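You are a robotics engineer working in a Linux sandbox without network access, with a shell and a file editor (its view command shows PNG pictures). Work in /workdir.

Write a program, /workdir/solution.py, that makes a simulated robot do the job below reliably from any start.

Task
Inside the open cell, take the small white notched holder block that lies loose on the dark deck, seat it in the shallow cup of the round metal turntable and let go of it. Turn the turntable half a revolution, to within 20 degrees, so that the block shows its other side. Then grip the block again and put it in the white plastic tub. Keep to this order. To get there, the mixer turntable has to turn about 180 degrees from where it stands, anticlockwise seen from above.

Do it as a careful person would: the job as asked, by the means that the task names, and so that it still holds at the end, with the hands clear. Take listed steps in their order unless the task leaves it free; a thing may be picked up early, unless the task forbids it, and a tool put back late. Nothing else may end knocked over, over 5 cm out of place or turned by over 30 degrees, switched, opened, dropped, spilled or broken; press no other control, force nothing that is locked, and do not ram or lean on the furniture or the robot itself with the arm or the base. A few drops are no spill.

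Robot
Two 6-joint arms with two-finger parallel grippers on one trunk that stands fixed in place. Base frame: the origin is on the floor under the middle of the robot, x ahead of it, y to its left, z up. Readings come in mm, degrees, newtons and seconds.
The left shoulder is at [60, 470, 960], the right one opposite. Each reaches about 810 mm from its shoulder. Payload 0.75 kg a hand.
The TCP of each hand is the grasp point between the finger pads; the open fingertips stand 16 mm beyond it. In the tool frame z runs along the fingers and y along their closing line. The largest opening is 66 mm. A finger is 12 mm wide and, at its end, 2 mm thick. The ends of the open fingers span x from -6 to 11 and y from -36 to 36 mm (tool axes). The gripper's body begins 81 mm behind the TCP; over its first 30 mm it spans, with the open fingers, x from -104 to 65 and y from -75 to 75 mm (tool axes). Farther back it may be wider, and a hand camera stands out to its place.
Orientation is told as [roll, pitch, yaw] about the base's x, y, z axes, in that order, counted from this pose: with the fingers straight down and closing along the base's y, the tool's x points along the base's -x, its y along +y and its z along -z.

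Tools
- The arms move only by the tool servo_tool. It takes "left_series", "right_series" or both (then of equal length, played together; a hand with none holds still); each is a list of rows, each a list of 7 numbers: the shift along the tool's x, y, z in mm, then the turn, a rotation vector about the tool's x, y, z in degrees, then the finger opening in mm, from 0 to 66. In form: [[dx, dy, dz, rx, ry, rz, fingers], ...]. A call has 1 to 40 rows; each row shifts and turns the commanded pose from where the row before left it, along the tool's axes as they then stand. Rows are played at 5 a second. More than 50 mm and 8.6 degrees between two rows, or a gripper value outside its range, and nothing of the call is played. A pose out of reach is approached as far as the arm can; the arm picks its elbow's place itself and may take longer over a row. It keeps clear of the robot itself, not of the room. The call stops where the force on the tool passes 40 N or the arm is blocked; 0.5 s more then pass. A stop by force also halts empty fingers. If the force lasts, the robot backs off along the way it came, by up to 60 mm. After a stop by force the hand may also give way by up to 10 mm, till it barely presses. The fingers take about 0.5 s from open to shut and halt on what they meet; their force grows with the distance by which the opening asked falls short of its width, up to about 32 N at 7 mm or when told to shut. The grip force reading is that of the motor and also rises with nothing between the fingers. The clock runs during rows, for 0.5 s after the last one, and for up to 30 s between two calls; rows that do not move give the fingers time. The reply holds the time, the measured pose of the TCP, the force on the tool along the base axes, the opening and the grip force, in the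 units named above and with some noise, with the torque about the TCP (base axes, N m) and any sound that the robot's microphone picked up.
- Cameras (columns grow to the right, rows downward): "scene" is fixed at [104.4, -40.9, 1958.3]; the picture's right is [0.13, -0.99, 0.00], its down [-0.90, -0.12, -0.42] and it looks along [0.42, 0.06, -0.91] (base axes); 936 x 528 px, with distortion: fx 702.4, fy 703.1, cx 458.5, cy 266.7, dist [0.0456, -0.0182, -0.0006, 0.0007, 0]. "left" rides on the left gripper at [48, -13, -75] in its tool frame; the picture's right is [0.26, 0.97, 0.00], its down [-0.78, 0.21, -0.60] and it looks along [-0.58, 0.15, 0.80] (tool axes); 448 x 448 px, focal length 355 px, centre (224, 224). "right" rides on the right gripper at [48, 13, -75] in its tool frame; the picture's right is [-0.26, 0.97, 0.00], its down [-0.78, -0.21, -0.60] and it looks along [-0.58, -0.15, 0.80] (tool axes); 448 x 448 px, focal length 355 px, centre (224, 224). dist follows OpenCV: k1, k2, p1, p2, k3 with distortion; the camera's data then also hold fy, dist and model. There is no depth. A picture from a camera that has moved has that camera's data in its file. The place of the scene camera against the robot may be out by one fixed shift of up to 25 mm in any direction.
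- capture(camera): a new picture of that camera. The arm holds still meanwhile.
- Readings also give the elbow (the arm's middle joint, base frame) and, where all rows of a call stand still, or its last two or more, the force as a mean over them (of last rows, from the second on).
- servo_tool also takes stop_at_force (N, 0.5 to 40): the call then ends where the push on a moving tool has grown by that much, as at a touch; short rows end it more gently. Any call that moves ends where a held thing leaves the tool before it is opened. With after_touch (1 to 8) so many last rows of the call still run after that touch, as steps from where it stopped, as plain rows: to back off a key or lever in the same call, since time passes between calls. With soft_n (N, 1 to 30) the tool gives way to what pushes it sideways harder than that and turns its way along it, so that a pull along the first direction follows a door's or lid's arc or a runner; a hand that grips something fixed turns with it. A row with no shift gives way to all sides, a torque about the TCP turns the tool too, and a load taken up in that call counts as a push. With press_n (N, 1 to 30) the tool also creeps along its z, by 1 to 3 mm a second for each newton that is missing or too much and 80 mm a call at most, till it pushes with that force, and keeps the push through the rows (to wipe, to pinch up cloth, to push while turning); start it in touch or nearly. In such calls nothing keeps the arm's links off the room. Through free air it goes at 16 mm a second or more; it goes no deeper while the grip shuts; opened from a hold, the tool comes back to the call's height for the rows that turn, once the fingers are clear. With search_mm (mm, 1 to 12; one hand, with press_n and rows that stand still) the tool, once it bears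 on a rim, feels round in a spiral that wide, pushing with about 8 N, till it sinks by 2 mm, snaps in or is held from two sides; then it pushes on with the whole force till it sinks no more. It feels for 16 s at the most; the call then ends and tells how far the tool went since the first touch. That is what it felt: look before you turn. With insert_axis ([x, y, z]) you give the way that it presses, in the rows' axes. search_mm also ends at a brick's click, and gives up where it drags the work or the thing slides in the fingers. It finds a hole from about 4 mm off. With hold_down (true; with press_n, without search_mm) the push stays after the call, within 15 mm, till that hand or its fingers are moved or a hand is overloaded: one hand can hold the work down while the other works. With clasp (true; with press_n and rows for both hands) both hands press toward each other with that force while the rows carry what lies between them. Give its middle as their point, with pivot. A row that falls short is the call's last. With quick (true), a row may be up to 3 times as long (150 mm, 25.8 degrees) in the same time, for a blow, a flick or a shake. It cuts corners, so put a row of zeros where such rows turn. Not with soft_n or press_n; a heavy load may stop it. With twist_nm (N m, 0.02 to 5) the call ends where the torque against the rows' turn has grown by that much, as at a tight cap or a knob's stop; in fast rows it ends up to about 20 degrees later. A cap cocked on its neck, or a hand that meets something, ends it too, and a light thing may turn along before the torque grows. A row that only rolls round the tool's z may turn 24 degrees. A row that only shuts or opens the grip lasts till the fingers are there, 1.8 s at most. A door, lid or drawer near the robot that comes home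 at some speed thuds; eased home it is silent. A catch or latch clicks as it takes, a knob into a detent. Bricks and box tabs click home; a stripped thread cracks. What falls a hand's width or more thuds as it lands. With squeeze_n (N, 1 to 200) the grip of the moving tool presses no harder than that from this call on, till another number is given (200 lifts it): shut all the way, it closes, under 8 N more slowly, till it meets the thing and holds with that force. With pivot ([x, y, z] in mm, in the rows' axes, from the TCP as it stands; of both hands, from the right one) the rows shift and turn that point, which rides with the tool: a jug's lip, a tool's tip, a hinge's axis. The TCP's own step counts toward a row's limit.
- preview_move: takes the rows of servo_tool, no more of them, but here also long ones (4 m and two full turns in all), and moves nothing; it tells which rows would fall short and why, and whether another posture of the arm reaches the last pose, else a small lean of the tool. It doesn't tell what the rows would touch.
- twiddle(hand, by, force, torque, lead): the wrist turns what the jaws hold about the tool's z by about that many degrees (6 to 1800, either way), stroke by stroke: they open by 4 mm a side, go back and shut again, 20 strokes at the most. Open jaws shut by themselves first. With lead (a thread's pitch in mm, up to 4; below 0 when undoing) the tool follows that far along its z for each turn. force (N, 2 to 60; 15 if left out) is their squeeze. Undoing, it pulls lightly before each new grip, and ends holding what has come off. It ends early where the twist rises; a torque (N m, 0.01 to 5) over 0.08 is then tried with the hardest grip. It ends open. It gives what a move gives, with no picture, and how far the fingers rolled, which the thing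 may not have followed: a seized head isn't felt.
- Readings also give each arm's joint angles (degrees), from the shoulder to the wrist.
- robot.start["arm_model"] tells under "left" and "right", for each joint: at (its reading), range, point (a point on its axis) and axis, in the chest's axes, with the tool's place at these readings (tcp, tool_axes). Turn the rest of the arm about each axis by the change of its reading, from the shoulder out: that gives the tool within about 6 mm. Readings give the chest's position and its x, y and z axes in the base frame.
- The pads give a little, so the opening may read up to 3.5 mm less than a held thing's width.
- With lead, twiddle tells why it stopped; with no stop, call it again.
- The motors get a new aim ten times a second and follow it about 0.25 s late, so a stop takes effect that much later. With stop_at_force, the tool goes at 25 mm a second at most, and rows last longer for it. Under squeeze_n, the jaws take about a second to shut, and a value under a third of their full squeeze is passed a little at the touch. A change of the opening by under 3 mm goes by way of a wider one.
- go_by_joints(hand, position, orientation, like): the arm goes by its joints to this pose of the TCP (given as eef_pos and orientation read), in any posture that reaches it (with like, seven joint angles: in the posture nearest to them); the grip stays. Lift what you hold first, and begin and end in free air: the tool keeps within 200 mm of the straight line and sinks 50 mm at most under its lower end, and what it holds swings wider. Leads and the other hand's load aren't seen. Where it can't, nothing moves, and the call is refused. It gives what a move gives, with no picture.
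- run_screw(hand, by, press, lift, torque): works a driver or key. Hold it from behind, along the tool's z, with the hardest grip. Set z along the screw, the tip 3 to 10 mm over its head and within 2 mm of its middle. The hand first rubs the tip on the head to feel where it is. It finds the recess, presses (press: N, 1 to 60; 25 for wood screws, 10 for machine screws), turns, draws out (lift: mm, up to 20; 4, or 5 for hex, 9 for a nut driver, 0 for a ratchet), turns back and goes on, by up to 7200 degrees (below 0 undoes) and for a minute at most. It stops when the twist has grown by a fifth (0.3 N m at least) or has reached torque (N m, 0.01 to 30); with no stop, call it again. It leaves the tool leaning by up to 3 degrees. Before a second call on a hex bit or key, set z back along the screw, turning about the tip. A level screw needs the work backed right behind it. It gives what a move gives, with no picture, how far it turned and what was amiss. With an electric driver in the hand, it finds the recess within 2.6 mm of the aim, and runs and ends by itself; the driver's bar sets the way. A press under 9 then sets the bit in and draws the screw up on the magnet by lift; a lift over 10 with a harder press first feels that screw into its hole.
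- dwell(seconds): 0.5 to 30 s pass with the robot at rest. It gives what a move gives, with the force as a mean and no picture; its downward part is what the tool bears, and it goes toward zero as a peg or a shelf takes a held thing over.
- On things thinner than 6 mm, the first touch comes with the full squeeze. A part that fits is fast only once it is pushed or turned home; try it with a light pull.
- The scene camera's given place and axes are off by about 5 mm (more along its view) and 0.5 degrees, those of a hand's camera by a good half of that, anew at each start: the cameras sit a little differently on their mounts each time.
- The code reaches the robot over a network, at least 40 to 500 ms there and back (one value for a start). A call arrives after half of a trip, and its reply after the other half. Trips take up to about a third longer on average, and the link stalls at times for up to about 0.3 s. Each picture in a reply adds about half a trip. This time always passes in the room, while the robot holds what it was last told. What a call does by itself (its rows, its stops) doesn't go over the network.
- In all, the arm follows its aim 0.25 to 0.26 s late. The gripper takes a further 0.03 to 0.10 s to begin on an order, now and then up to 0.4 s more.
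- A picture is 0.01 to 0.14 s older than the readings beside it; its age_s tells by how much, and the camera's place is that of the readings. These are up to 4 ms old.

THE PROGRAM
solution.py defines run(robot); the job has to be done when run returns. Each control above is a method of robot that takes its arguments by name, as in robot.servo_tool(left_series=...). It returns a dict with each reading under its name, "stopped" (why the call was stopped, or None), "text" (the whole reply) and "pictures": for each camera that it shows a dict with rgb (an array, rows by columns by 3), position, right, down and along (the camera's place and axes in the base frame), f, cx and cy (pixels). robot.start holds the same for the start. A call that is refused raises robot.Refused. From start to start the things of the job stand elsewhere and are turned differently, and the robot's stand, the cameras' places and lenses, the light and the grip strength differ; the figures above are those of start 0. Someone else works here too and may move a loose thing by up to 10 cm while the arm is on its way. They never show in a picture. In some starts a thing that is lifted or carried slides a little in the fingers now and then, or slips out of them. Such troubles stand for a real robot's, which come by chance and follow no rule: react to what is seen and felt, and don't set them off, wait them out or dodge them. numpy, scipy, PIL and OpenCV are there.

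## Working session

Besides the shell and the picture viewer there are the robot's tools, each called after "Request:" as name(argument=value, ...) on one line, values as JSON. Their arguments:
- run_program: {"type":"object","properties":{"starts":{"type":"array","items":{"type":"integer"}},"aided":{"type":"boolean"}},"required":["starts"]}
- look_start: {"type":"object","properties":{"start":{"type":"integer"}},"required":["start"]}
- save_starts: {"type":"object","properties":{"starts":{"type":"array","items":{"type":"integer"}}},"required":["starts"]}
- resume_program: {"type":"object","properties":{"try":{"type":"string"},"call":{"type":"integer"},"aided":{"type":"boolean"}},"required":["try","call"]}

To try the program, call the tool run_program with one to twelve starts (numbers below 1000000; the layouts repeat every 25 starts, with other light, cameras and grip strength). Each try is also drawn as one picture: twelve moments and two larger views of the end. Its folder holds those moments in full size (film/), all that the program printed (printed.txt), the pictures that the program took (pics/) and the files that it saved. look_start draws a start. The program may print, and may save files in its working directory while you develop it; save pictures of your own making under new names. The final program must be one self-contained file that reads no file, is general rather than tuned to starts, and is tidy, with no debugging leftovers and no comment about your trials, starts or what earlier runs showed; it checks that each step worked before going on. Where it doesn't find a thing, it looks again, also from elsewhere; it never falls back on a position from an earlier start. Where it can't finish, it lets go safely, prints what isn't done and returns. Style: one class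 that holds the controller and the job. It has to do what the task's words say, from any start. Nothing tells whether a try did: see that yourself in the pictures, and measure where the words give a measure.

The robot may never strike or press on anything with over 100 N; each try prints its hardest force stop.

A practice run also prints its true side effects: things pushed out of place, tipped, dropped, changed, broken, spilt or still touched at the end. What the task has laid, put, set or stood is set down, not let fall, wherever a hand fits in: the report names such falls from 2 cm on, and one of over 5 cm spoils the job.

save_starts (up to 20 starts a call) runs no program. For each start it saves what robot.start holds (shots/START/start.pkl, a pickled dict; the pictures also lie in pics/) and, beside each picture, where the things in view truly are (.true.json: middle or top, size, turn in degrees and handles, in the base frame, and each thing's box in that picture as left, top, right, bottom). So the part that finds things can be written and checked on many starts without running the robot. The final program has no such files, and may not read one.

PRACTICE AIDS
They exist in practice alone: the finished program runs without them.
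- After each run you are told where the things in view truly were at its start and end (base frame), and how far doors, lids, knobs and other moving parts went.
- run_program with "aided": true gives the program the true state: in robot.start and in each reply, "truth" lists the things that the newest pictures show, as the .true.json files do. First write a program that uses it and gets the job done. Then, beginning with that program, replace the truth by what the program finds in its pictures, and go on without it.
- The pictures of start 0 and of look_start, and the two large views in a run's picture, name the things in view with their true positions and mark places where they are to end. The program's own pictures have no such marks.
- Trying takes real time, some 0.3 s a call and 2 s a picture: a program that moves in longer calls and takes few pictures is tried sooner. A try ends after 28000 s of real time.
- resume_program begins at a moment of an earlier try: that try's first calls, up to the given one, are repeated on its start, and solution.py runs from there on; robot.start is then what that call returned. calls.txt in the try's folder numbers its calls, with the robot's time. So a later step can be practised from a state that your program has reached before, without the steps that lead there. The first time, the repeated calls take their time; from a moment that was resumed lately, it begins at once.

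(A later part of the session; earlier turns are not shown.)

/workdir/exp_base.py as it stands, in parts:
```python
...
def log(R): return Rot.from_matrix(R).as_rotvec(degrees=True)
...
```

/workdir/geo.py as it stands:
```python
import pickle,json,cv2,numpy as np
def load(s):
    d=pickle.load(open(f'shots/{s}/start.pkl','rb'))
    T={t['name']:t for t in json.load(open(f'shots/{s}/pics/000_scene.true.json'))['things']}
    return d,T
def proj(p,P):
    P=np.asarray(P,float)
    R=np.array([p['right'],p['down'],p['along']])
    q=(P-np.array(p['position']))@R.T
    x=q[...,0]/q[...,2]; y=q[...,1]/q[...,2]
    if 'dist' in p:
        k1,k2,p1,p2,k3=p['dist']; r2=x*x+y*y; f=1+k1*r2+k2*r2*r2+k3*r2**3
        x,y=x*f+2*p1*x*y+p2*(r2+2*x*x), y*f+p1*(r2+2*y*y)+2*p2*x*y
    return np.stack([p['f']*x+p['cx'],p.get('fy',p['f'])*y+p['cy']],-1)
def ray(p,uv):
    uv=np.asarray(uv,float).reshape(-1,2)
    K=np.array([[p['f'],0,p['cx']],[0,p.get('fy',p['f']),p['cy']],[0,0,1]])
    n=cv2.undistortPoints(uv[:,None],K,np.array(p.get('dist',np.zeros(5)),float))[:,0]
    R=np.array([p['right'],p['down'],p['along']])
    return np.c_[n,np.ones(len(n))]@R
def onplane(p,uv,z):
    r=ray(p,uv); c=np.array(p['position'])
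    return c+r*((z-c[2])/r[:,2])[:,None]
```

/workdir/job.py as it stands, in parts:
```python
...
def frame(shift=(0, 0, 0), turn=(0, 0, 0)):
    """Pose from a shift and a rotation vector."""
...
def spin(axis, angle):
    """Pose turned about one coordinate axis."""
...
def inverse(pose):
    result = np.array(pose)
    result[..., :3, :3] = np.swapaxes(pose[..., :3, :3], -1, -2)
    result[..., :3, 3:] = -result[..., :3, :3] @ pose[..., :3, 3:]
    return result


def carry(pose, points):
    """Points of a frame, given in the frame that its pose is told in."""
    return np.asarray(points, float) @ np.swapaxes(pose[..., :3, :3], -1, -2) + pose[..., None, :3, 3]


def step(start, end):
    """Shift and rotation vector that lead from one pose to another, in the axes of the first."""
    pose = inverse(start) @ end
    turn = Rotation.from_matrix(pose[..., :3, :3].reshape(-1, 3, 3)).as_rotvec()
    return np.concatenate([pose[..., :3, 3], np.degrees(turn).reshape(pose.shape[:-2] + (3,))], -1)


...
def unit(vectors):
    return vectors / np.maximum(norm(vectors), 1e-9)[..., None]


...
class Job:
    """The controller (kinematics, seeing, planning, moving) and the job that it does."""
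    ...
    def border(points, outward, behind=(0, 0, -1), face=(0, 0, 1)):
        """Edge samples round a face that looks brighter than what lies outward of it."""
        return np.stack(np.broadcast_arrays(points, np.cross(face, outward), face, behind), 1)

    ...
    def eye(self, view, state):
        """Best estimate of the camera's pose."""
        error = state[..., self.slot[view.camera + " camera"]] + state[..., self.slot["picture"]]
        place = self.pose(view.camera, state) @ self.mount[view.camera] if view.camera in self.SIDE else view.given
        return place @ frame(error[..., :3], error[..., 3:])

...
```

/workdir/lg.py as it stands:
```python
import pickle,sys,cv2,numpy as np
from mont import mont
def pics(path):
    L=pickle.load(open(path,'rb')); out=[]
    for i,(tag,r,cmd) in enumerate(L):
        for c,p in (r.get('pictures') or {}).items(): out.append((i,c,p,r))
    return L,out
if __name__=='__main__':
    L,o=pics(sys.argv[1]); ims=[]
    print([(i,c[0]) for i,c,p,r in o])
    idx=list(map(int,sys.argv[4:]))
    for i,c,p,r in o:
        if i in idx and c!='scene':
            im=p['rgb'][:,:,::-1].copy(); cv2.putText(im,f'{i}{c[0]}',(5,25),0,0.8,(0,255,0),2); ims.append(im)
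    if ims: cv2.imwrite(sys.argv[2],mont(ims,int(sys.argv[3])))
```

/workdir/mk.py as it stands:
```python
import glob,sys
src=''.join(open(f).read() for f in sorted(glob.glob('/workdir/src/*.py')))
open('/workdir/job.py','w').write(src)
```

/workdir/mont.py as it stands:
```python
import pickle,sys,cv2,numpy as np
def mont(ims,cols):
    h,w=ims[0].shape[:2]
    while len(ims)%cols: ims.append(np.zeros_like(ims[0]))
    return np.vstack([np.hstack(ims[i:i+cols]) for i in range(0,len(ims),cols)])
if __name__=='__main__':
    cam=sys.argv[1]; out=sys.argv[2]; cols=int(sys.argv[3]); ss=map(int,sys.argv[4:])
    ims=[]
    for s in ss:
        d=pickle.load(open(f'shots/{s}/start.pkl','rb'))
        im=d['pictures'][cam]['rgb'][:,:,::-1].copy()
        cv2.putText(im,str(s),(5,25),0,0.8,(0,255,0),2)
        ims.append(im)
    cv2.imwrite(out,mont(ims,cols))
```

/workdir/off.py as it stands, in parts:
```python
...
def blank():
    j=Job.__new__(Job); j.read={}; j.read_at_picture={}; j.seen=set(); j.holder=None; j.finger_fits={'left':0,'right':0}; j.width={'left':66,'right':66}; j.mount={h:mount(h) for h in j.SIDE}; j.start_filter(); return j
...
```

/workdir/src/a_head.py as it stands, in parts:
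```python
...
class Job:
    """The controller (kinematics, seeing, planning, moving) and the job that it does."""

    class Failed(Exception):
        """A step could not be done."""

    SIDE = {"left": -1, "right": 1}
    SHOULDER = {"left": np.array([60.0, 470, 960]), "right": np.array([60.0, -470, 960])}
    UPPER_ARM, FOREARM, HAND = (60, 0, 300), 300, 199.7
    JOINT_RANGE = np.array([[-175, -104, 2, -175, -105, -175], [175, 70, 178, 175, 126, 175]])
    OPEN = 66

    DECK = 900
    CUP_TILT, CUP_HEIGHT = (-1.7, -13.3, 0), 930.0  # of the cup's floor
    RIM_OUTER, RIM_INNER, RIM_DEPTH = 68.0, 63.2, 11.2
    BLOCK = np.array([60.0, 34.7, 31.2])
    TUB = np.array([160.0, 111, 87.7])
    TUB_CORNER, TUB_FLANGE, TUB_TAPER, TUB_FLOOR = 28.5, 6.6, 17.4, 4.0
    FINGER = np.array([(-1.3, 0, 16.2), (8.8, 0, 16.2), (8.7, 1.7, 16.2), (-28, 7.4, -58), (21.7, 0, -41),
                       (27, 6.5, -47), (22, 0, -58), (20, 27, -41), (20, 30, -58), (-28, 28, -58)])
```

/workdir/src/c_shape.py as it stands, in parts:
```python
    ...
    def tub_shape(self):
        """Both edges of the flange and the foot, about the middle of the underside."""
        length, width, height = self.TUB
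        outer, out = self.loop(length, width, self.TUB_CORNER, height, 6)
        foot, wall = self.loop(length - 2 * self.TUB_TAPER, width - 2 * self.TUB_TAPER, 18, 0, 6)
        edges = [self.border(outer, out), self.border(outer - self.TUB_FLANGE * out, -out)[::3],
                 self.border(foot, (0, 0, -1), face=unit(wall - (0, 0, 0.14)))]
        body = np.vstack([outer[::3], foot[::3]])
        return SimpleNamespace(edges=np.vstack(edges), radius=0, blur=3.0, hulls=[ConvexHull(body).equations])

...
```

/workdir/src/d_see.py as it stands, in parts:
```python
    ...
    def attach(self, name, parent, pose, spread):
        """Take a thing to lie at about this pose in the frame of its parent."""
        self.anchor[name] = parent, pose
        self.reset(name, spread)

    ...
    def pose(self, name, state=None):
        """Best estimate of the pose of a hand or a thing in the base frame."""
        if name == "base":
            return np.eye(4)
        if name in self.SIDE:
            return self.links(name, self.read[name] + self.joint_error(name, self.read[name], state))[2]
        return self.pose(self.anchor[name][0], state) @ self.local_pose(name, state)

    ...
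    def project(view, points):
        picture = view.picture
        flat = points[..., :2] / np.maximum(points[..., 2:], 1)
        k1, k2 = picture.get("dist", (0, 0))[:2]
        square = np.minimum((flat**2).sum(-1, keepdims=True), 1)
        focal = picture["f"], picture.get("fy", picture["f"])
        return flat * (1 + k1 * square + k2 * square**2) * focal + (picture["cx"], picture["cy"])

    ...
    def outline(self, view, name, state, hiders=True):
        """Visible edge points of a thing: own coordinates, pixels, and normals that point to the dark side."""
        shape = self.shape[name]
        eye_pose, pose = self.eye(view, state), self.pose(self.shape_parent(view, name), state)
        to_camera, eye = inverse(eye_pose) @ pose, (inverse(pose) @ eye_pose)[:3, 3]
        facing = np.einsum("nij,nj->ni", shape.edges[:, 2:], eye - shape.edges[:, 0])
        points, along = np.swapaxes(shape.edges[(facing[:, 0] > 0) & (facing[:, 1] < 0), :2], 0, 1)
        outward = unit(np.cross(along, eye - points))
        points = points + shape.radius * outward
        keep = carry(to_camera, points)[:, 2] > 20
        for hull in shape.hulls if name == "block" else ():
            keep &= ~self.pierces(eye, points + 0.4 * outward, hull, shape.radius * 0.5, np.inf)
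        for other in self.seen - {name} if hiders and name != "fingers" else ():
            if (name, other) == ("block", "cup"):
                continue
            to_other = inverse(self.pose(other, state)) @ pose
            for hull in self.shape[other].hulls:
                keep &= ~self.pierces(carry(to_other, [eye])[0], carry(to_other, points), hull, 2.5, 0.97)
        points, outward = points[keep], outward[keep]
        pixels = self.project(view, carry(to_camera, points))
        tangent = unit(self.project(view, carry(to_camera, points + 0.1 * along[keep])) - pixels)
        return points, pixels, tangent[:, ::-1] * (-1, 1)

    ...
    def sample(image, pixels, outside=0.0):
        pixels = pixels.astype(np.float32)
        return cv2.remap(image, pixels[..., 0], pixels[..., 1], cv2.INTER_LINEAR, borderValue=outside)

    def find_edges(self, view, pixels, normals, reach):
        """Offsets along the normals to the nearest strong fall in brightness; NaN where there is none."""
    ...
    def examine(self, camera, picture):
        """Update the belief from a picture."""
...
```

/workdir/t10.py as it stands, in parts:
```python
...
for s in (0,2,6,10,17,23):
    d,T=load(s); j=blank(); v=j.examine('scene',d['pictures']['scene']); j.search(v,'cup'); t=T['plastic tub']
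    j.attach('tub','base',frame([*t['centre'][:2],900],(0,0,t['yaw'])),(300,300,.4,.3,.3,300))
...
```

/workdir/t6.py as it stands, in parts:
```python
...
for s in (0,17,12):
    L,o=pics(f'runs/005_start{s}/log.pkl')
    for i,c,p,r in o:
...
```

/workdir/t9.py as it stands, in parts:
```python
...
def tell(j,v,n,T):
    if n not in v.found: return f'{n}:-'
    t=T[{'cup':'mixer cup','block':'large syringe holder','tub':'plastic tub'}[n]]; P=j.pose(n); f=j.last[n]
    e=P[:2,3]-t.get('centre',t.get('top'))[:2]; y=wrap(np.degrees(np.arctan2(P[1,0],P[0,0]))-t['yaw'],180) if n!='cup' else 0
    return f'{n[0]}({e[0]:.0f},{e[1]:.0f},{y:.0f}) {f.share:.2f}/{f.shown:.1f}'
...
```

View /workdir/v/a.png

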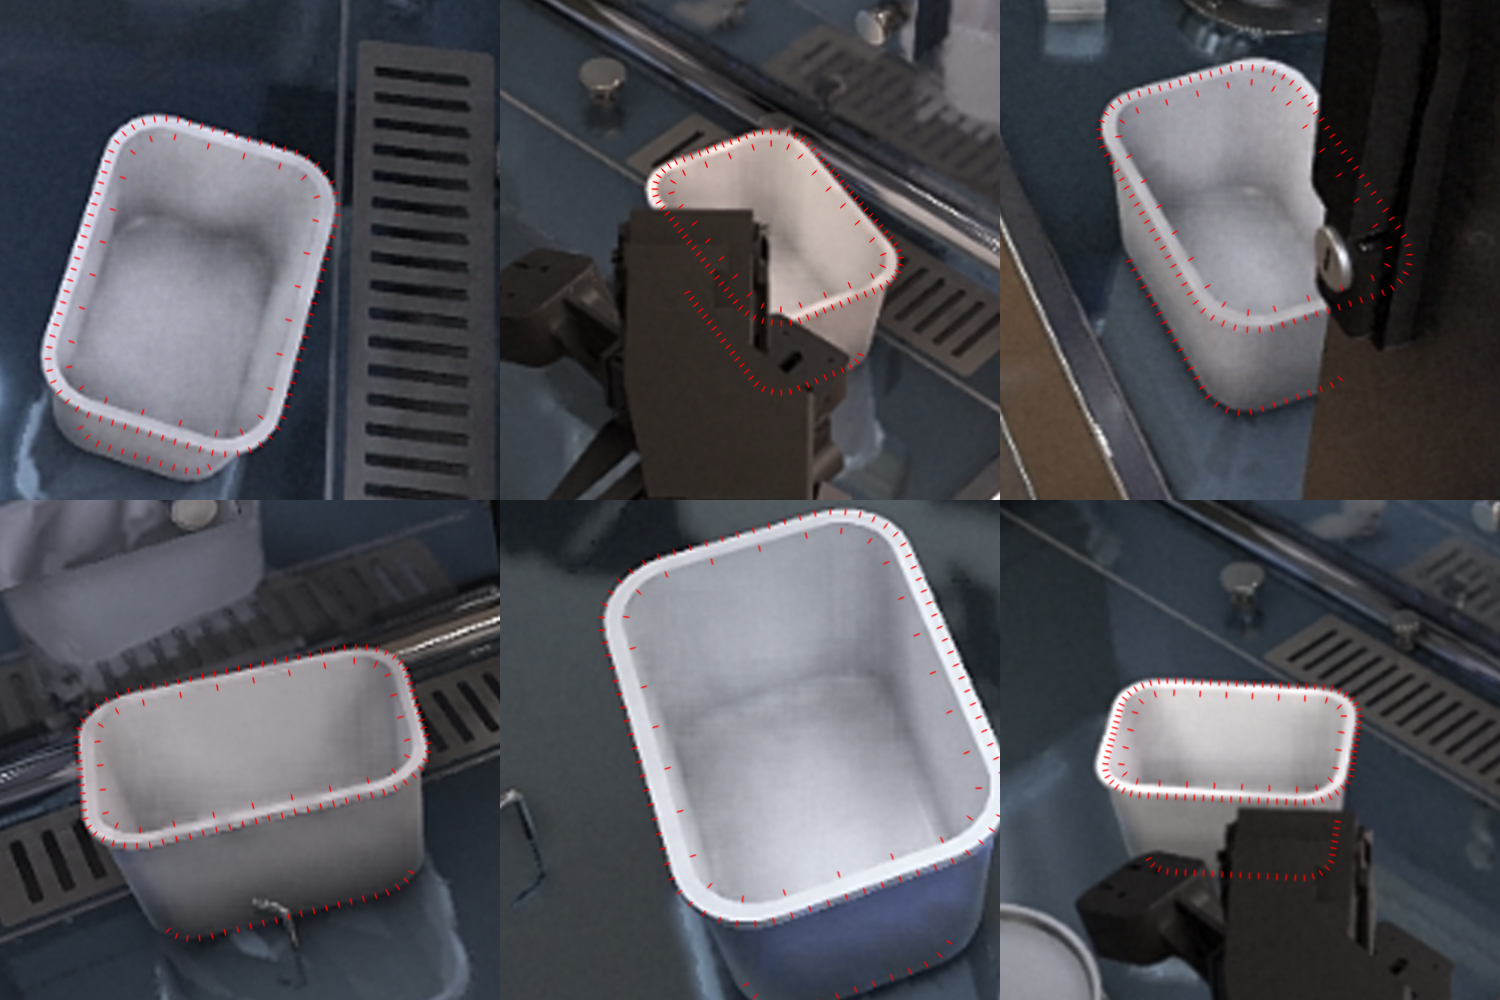

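```bash
cd /workdir; cat > t11.py <<'E'
from off import *
def ring(L,W,c,h):
    P=[];N=[]
    C=np.array([(1,1),(-1,1),(-1,-1),(1,-1)])*(L/2-c,W/2-c)
    for k in range(4):
        for t in (np.arange(6)+.5)/6: n=spin(2,90*(k+t))[:3,0]; P.append(np.r_[C[k],h]+c*n); N.append(n)
        m=(14,8)[k%2]
        for t in (np.arange(m)+.5)/m: n=spin(2,90*(k+1))[:3,0]; P.append(np.r_[C[k]+t*(C[(k+1)%4]-C[k]),h]+c*n); N.append(n)
    return np.array(P),np.array(N)
def model(z):
    L,W,H,c,fl,fL,fW,fc,fh=z
    a,n=ring(L,W,c,H); f,_=ring(fL,fW,fc,fh)
    return np.vstack([Job.border(a,n),Job.border(a-fl*n,-n),Job.border(f,(0,0,-1),face=unit(n-(0,0,.14)))]),np.repeat([0,1,2],len(a))
its=[]
def add(c,p,T,tag):
    j=blank(); cup=T['mixer cup']['top']; t=T['plastic tub']; b=T.get('large syringe holder')
    j.attach('cup','base',frame((cup[0]+1.8,cup[1]-.1,930),j.CUP_TILT),(.5,.5,.7,.2,.2,0)); j.seen={'cup'}
    if b and b['centre'][2]<920: j.attach('block','base',frame([*b['centre'][:2],915.6],(0,0,b['yaw'])),(.4,.4,.3,.2,.2,.4)); j.seen.add('block')
    v=j.examine(c,p)
    if 'cup' not in v.found: return
    j.attach('tub','base',frame([*t['centre'][:2],900],(0,0,t['yaw'])),(.5,.5,.3,.2,.2,.4))
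    X=j.state+np.vstack([np.zeros(len(j.state)),.01*np.eye(len(j.state))]); R=inverse(j.eye(v,X))@j.pose('tub',X); J=step(R[0],R[1:]).T/.01
    its.append(SimpleNamespace(v=v,rel=R[0],A=np.linalg.inv(J@j.covariance@J.T),x=np.zeros(6),tag=tag))
for s in range(40):
    d,T=load(s)
    if 'plastic tub' in T: add('scene',d['pictures']['scene'],T,s)
for s in (0,17,12):
    for i,c,p,r in pics(f'runs/005_start{s}/log.pkl')[1]:
        T={t['name']:t for t in r['truth']}
        if c!='scene' and 'plastic tub' in T and 'mixer cup' in T and (i<25 or c=='right'): add(c,p,T,(s,i))
j=blank(); z=np.array([159,110,88,28,6.6,135,80,18,0.]); z0=z.copy(); zs=np.array([9,9,9,9,9,9,9,9,2.])
def px(it,z,x,E=None):
    E=model(z)[0] if E is None else E
    return j.project(it.v,carry(it.rel@frame(x[:3],x[3:]),E[:,0]))
for reach in (6,6,5,4,3,2.5,2.5):
    E,ids=model(z); Es=[model(z+d)[0] for d in np.eye(9)*.01]; A=np.diag(1/zs**2); b=-A@(z-z0); st=[]
    for it in its:
        R=it.rel@frame(it.x[:3],it.x[3:]); eye=inverse(R)[:3,3]; fa=np.einsum('nij,nj->ni',E[:,2:],unit(eye-E[:,0])); u=px(it,z,it.x,E)
        n=unit(j.project(it.v,carry(R,E[:,0]+.1*E[:,1]))-u)[:,::-1]*(-1,1); m,c=j.find_edges(it.v,u,n,reach)
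        ok=(fa[:,0]>.1)&(fa[:,1]<0)&np.isfinite(m)&(c>4)&(j.sample(it.v.free,u[None])[0]>0); m=m[ok]; n=n[ok]; w=1/(1+(4*m/reach)**2)/.5**2*.3
        Jx=np.array([((px(it,z,it.x+d,E)-u)[ok]*n).sum(1) for d in np.eye(6)*.01]).T/.01; Jz=np.array([((px(it,z,it.x,e)-u)[ok]*n).sum(1) for e in Es]).T/.01
        it.C=np.linalg.inv(Jx.T*w@Jx+it.A); it.B=Jx.T*w@Jz; it.b=Jx.T*w@m-it.A@it.x
        A+=Jz.T*w@Jz-it.B.T@it.C@it.B; b+=Jz.T*w@m-it.B.T@it.C@it.b; st.append(np.c_[ids[ok],m,np.full(len(m),it.v.camera=='scene')])
    d=np.linalg.solve(A,b); z=z+d
    for it in its: it.x=it.x+it.C@(it.b-it.B@d)
    st=np.vstack(st); print(len(its),z,[np.percentile(st[(st[:,0]==k)&(st[:,2]==sc),1],(25,50,75)).round(1).tolist() for sc in (0,1) for k in range(3)])
print(np.mean([it.x for it in its],0),np.median([it.x@it.A@it.x for it in its]))
E
python3 t11.py
```

```text
103 [166.13 117.2   85.12  30.61   7.44 142.94  88.64  22.77   0.95] [[-2.1, -0.3, 3.6], [-3.6, 0.6, 2.9], [1.7, 3.1, 4.7], [1.4, 2.2, 3.2], [-2.9, -2.0, -1.1], [1.3, 2.0, 2.9]]
103 [168.15 118.36  84.53  30.55   7.35 144.65  93.97  25.38   2.12] [[-0.1, 0.3, 1.3], [-1.3, -0.2, 0.7], [0.1, 1.3, 2.4], [0.0, 0.3, 0.6], [-0.8, -0.5, -0.2], [0.0, 0.6, 1.1]]
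103 [168.49 118.54  84.58  30.58   7.28 144.48  94.94  26.07   2.07] [[-0.1, 0.2, 0.5], [-0.3, 0.0, 0.4], [-0.0, 0.3, 0.9], [-0.1, 0.0, 0.2], [-0.3, -0.1, 0.0], [-0.1, 0.1, 0.3]]
103 [168.51 118.55  84.63  30.59   7.24 144.21  94.71  26.01   1.83] [[-0.1, 0.1, 0.4], [-0.2, 0.1, 0.4], [-0.1, 0.1, 0.3], [-0.1, -0.0, 0.1], [-0.2, -0.1, 0.1], [-0.1, -0.0, 0.1]]
103 [168.49 118.55  84.63  30.59   7.21 144.11  94.63  25.98   1.73] [[-0.1, 0.1, 0.4], [-0.1, 0.1, 0.4], [-0.1, 0.0, 0.2], [-0.1, -0.0, 0.1], [-0.2, -0.0, 0.1], [-0.1, -0.0, 0.1]]
103 [168.48 118.54  84.63  30.59   7.2  144.07  94.63  26.01   1.69] [[-0.1, 0.1, 0.3], [-0.1, 0.1, 0.4], [-0.2, 0.0, 0.2], [-0.1, 0.0, 0.1], [-0.2, -0.0, 0.1], [-0.1, -0.0, 0.1]]
103 [168.47 118.54  84.63  30.59   7.2  144.06  94.62  26.     1.67] [[-0.1, 0.1, 0.3], [-0.1, 0.1, 0.4], [-0.2, 0.0, 0.2], [-0.1, 0.0, 0.1], [-0.2, -0.0, 0.1], [-0.1, -0.0, 0.1]]
[ 0.44  0.13  0.04 -0.01 -0.04 -0.09] 1.9840411494094508
```

```bash
cd /workdir; python3 - <<'E'
s=open('src/a_head.py').read()
s=s.replace('''    TUB = np.array([160.0, 111, 87.7])
    TUB_CORNER, TUB_FLANGE, TUB_TAPER, TUB_FLOOR = 28.5, 6.6, 17.4, 4.0
''','''    TUB = np.array([168.5, 118.5, 84.6])
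    TUB_CORNER, TUB_FLANGE, TUB_TAPER, TUB_FLOOR = 30.6, 7.2, 12.1, 4.0
''')
open('src/a_head.py','w').write(s)
s=open('src/c_shape.py').read()
s=s.replace("self.TUB_TAPER, 18, 0, 6)","self.TUB_TAPER, 26, 1.7, 6)").replace("wall - (0, 0, 0.14)","wall - (0, 0, 0.2)")
open('src/c_shape.py','w').write(s)
E
python3 mk.py; cat > t12.py <<'E'
from off import *
import sys
A=Job.accept
def acc(s,v,n,f): s.sur.setdefault(n,[]).append((f.surprise,f.share)); A(s,v,n,f)
Job.accept=acc
def run(s,scale,fingers=True,truth=True):
    L,o=pics(f'runs/005_start{s}/log.pkl'); T={t['name']:t for t in L[0][1]['truth']}; j=blank(); j.sur={}
    if not fingers: j.finger_fits={'left':9,'right':9}
    sh=j.shape['block']; sh.edges[:,0]*=scale
    for h in sh.hulls: h[:,3]*=scale
    cup=np.array(T['mixer cup']['top'],float); t=T['plastic tub']; b=T['large syringe holder']; k=1 if truth else 300
    j.attach('cup','base',frame((cup[0]+1.8,cup[1]-.1,930),j.CUP_TILT),(2*k,2*k,3,1,1,0))
    j.attach('block','base',frame([*b['centre'][:2],900+15.6*scale],(0,0,b['yaw'])),(.4*k,.4*k,.3,.2,.2,.4*k))
    j.attach('tub','base',frame([*t['centre'][:2],900],(0,0,t['yaw'])),(.5*k,.5*k,.3,.2,.2,.4*k)); j.seen={'cup','block','tub'}
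    for i,c,p,r in o:
        if (i==0 and c=='right') or 30<i<76 or (c=='left' and i>30) or (s==12 and i>76): continue
        j.examine(c,p)
    print(s,scale,'cup',j.state[j.slot['cup']][:5],'L',j.state[:12][[0,1,2,3,4,5,7,8,10]].round(1),'mnt',j.state[j.slot['left camera']][:3],{n:(len(v),*np.mean(v,0).round(2).tolist()) for n,v in j.sur.items() if n!='fingers'},flush=True)
if __name__=='__main__':
  for s in (0,17,12):
    if sys.argv[1]=='0':
        for sc in (.985,1,1.015): run(s,sc)
    else: run(s,1,False); run(s,1,True,False)
E
(python3 t12.py 0 >/tmp/o1 2>&1 & python3 t12.py 1 >/tmp/o2 2>&1; wait); cat /tmp/o1 /tmp/o2
```

```text
0 0.985 cup [-2.31  1.33  1.79  0.08 -0.24] L [-1.7  2.  -1.1  2.6  3.3 -3.3 -1.  -0.5  0.5] mnt [0.46 1.08 1.04] {'cup': (26, 4.12, 0.86), 'block': (22, 3.99, 0.93), 'tub': (13, 5.26, 0.86)}
0 1 cup [-2.03  1.32  2.33 -0.03 -0.32] L [-1.6  1.6 -1.2  2.8  3.6 -3.2 -0.5 -0.5  0.4] mnt [0.57 1.37 0.7 ] {'cup': (26, 3.55, 0.86), 'block': (22, 1.94, 0.93), 'tub': (13, 5.83, 0.86)}
0 1.015 cup [-1.61  1.25  2.66 -0.11 -0.41] L [-1.6  1.2 -1.3  2.9  3.9 -3.1  0.  -0.6  0.2] mnt [0.6  1.62 0.34] {'cup': (26, 3.9, 0.87), 'block': (22, 5.35, 0.92), 'tub': (12, 7.4, 0.87)}
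17 0.985 cup [-0.56  0.15  1.39 -0.04  0.25] L [-0.   0.4  0.4  0.3 -0.6  2.7 -0.2 -0.3  0.1] mnt [ 0.58  1.03 -3.97] {'cup': (27, 0.86, 0.88), 'block': (14, 1.67, 0.94), 'tub': (23, 0.86, 0.89)}
17 1 cup [-0.48 -0.08  1.72 -0.01  0.2 ] L [ 0.  -0.  -0.2  0.4 -0.2  2.7  0.3  0.1 -0.2] mnt [ 0.44  1.06 -4.09] {'cup': (27, 0.76, 0.88), 'block': (14, 0.72, 0.95), 'tub': (23, 0.77, 0.89)}
17 1.015 cup [-0.39 -0.33  2.02  0.01  0.16] L [ 0.  -0.4 -0.8  0.5  0.2  2.7  0.7  0.4 -0.4] mnt [ 0.31  1.13 -4.2 ] {'cup': (27, 1.03, 0.88), 'block': (14, 2.37, 0.92), 'tub': (23, 1.47, 0.89)}
12 0.985 cup [-0.13 -0.27  0.89 -0.35  0.5 ] L [ 1.8  0.5  0.3 -4.2 -2.  -1.4 -0.3 -0.   0.5] mnt [-0.28  1.26 -2.94] {'cup': (17, 1.22, 0.87), 'block': (13, 4.44, 0.85), 'tub': (15, 1.87, 0.91)}
12 1 cup [-0.05 -0.03  1.39 -0.34  0.37] L [ 1.8  0.2  0.1 -4.2 -1.6 -1.3  0.2  0.   0.2] mnt [-0.37  1.33 -3.14] {'cup': (17, 0.95, 0.87), 'block': (12, 1.17, 0.86), 'tub': (15, 1.4, 0.91)}
12 1.015 cup [ 0.51 -0.39  1.3  -0.36  0.21] L [ 1.8 -0.1 -0.2 -4.2 -1.4 -1.2  0.6  0.  -0.1] mnt [-0.45  1.28 -3.25] {'cup': (17, 0.97, 0.87), 'block': (12, 5.34, 0.86), 'tub': (15, 2.38, 0.91)}
0 1 cup [-1.53  0.99  2.47 -0.03 -0.36] L [-1.6  1.2 -1.2  2.9  3.4 -3.4 -0.4 -0.2  0.3] mnt [1.69 1.86 3.62] {'cup': (26, 2.33, 0.86), 'block': (22, 1.9, 0.94), 'tub': (13, 5.13, 0.84)}
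0 1 cup [-5.22 11.17  2.31  0.27 -0.05] L [-2.3 -0.2  0.2  2.9  3.3 -3.3  0.3  0.   0.1] mnt [0.65 1.23 0.28] {'cup': (26, 1.73, 0.86), 'block': (23, 1.71, 0.93), 'tub': (13, 3.47, 0.86)}
17 1 cup [-0.58  0.01  1.76 -0.02  0.24] L [ 0.   0.1 -0.1  0.4 -0.2  2.7  0.2 -0.1 -0.3] mnt [ 0.34  1.53 -5.17] {'cup': (27, 0.67, 0.88), 'block': (14, 0.78, 0.95), 'tub': (24, 0.77, 0.89)}
17 1 cup [ 0.41 -1.17  1.74 -0.05  0.14] L [ 0.   0.3 -0.5  0.4 -0.2  2.6  0.2 -0.  -0.1] mnt [ 0.47  1.06 -4.04] {'cup': (27, 0.71, 0.88), 'block': (14, 0.57, 0.94), 'tub': (23, 0.71, 0.89)}
12 1 cup [-0.07 -0.04  1.4  -0.33  0.41] L [ 1.8  0.2  0.1 -4.2 -1.6 -1.   0.2 -0.   0.1] mnt [-0.36  1.93 -3.44] {'cup': (17, 0.9, 0.87), 'block': (13, 1.07, 0.87), 'tub': (15, 1.42, 0.91)}
12 1 cup [ -7.69 -11.04   1.36  -0.66   0.3 ] L [ 3.   0.1  0.2 -4.2 -1.7 -1.5  0.2 -0.   0.2] mnt [-0.31  1.25 -3.05] {'cup': (17, 0.89, 0.87), 'block': (14, 2.06, 0.84), 'tub': (15, 1.18, 0.91)}
```

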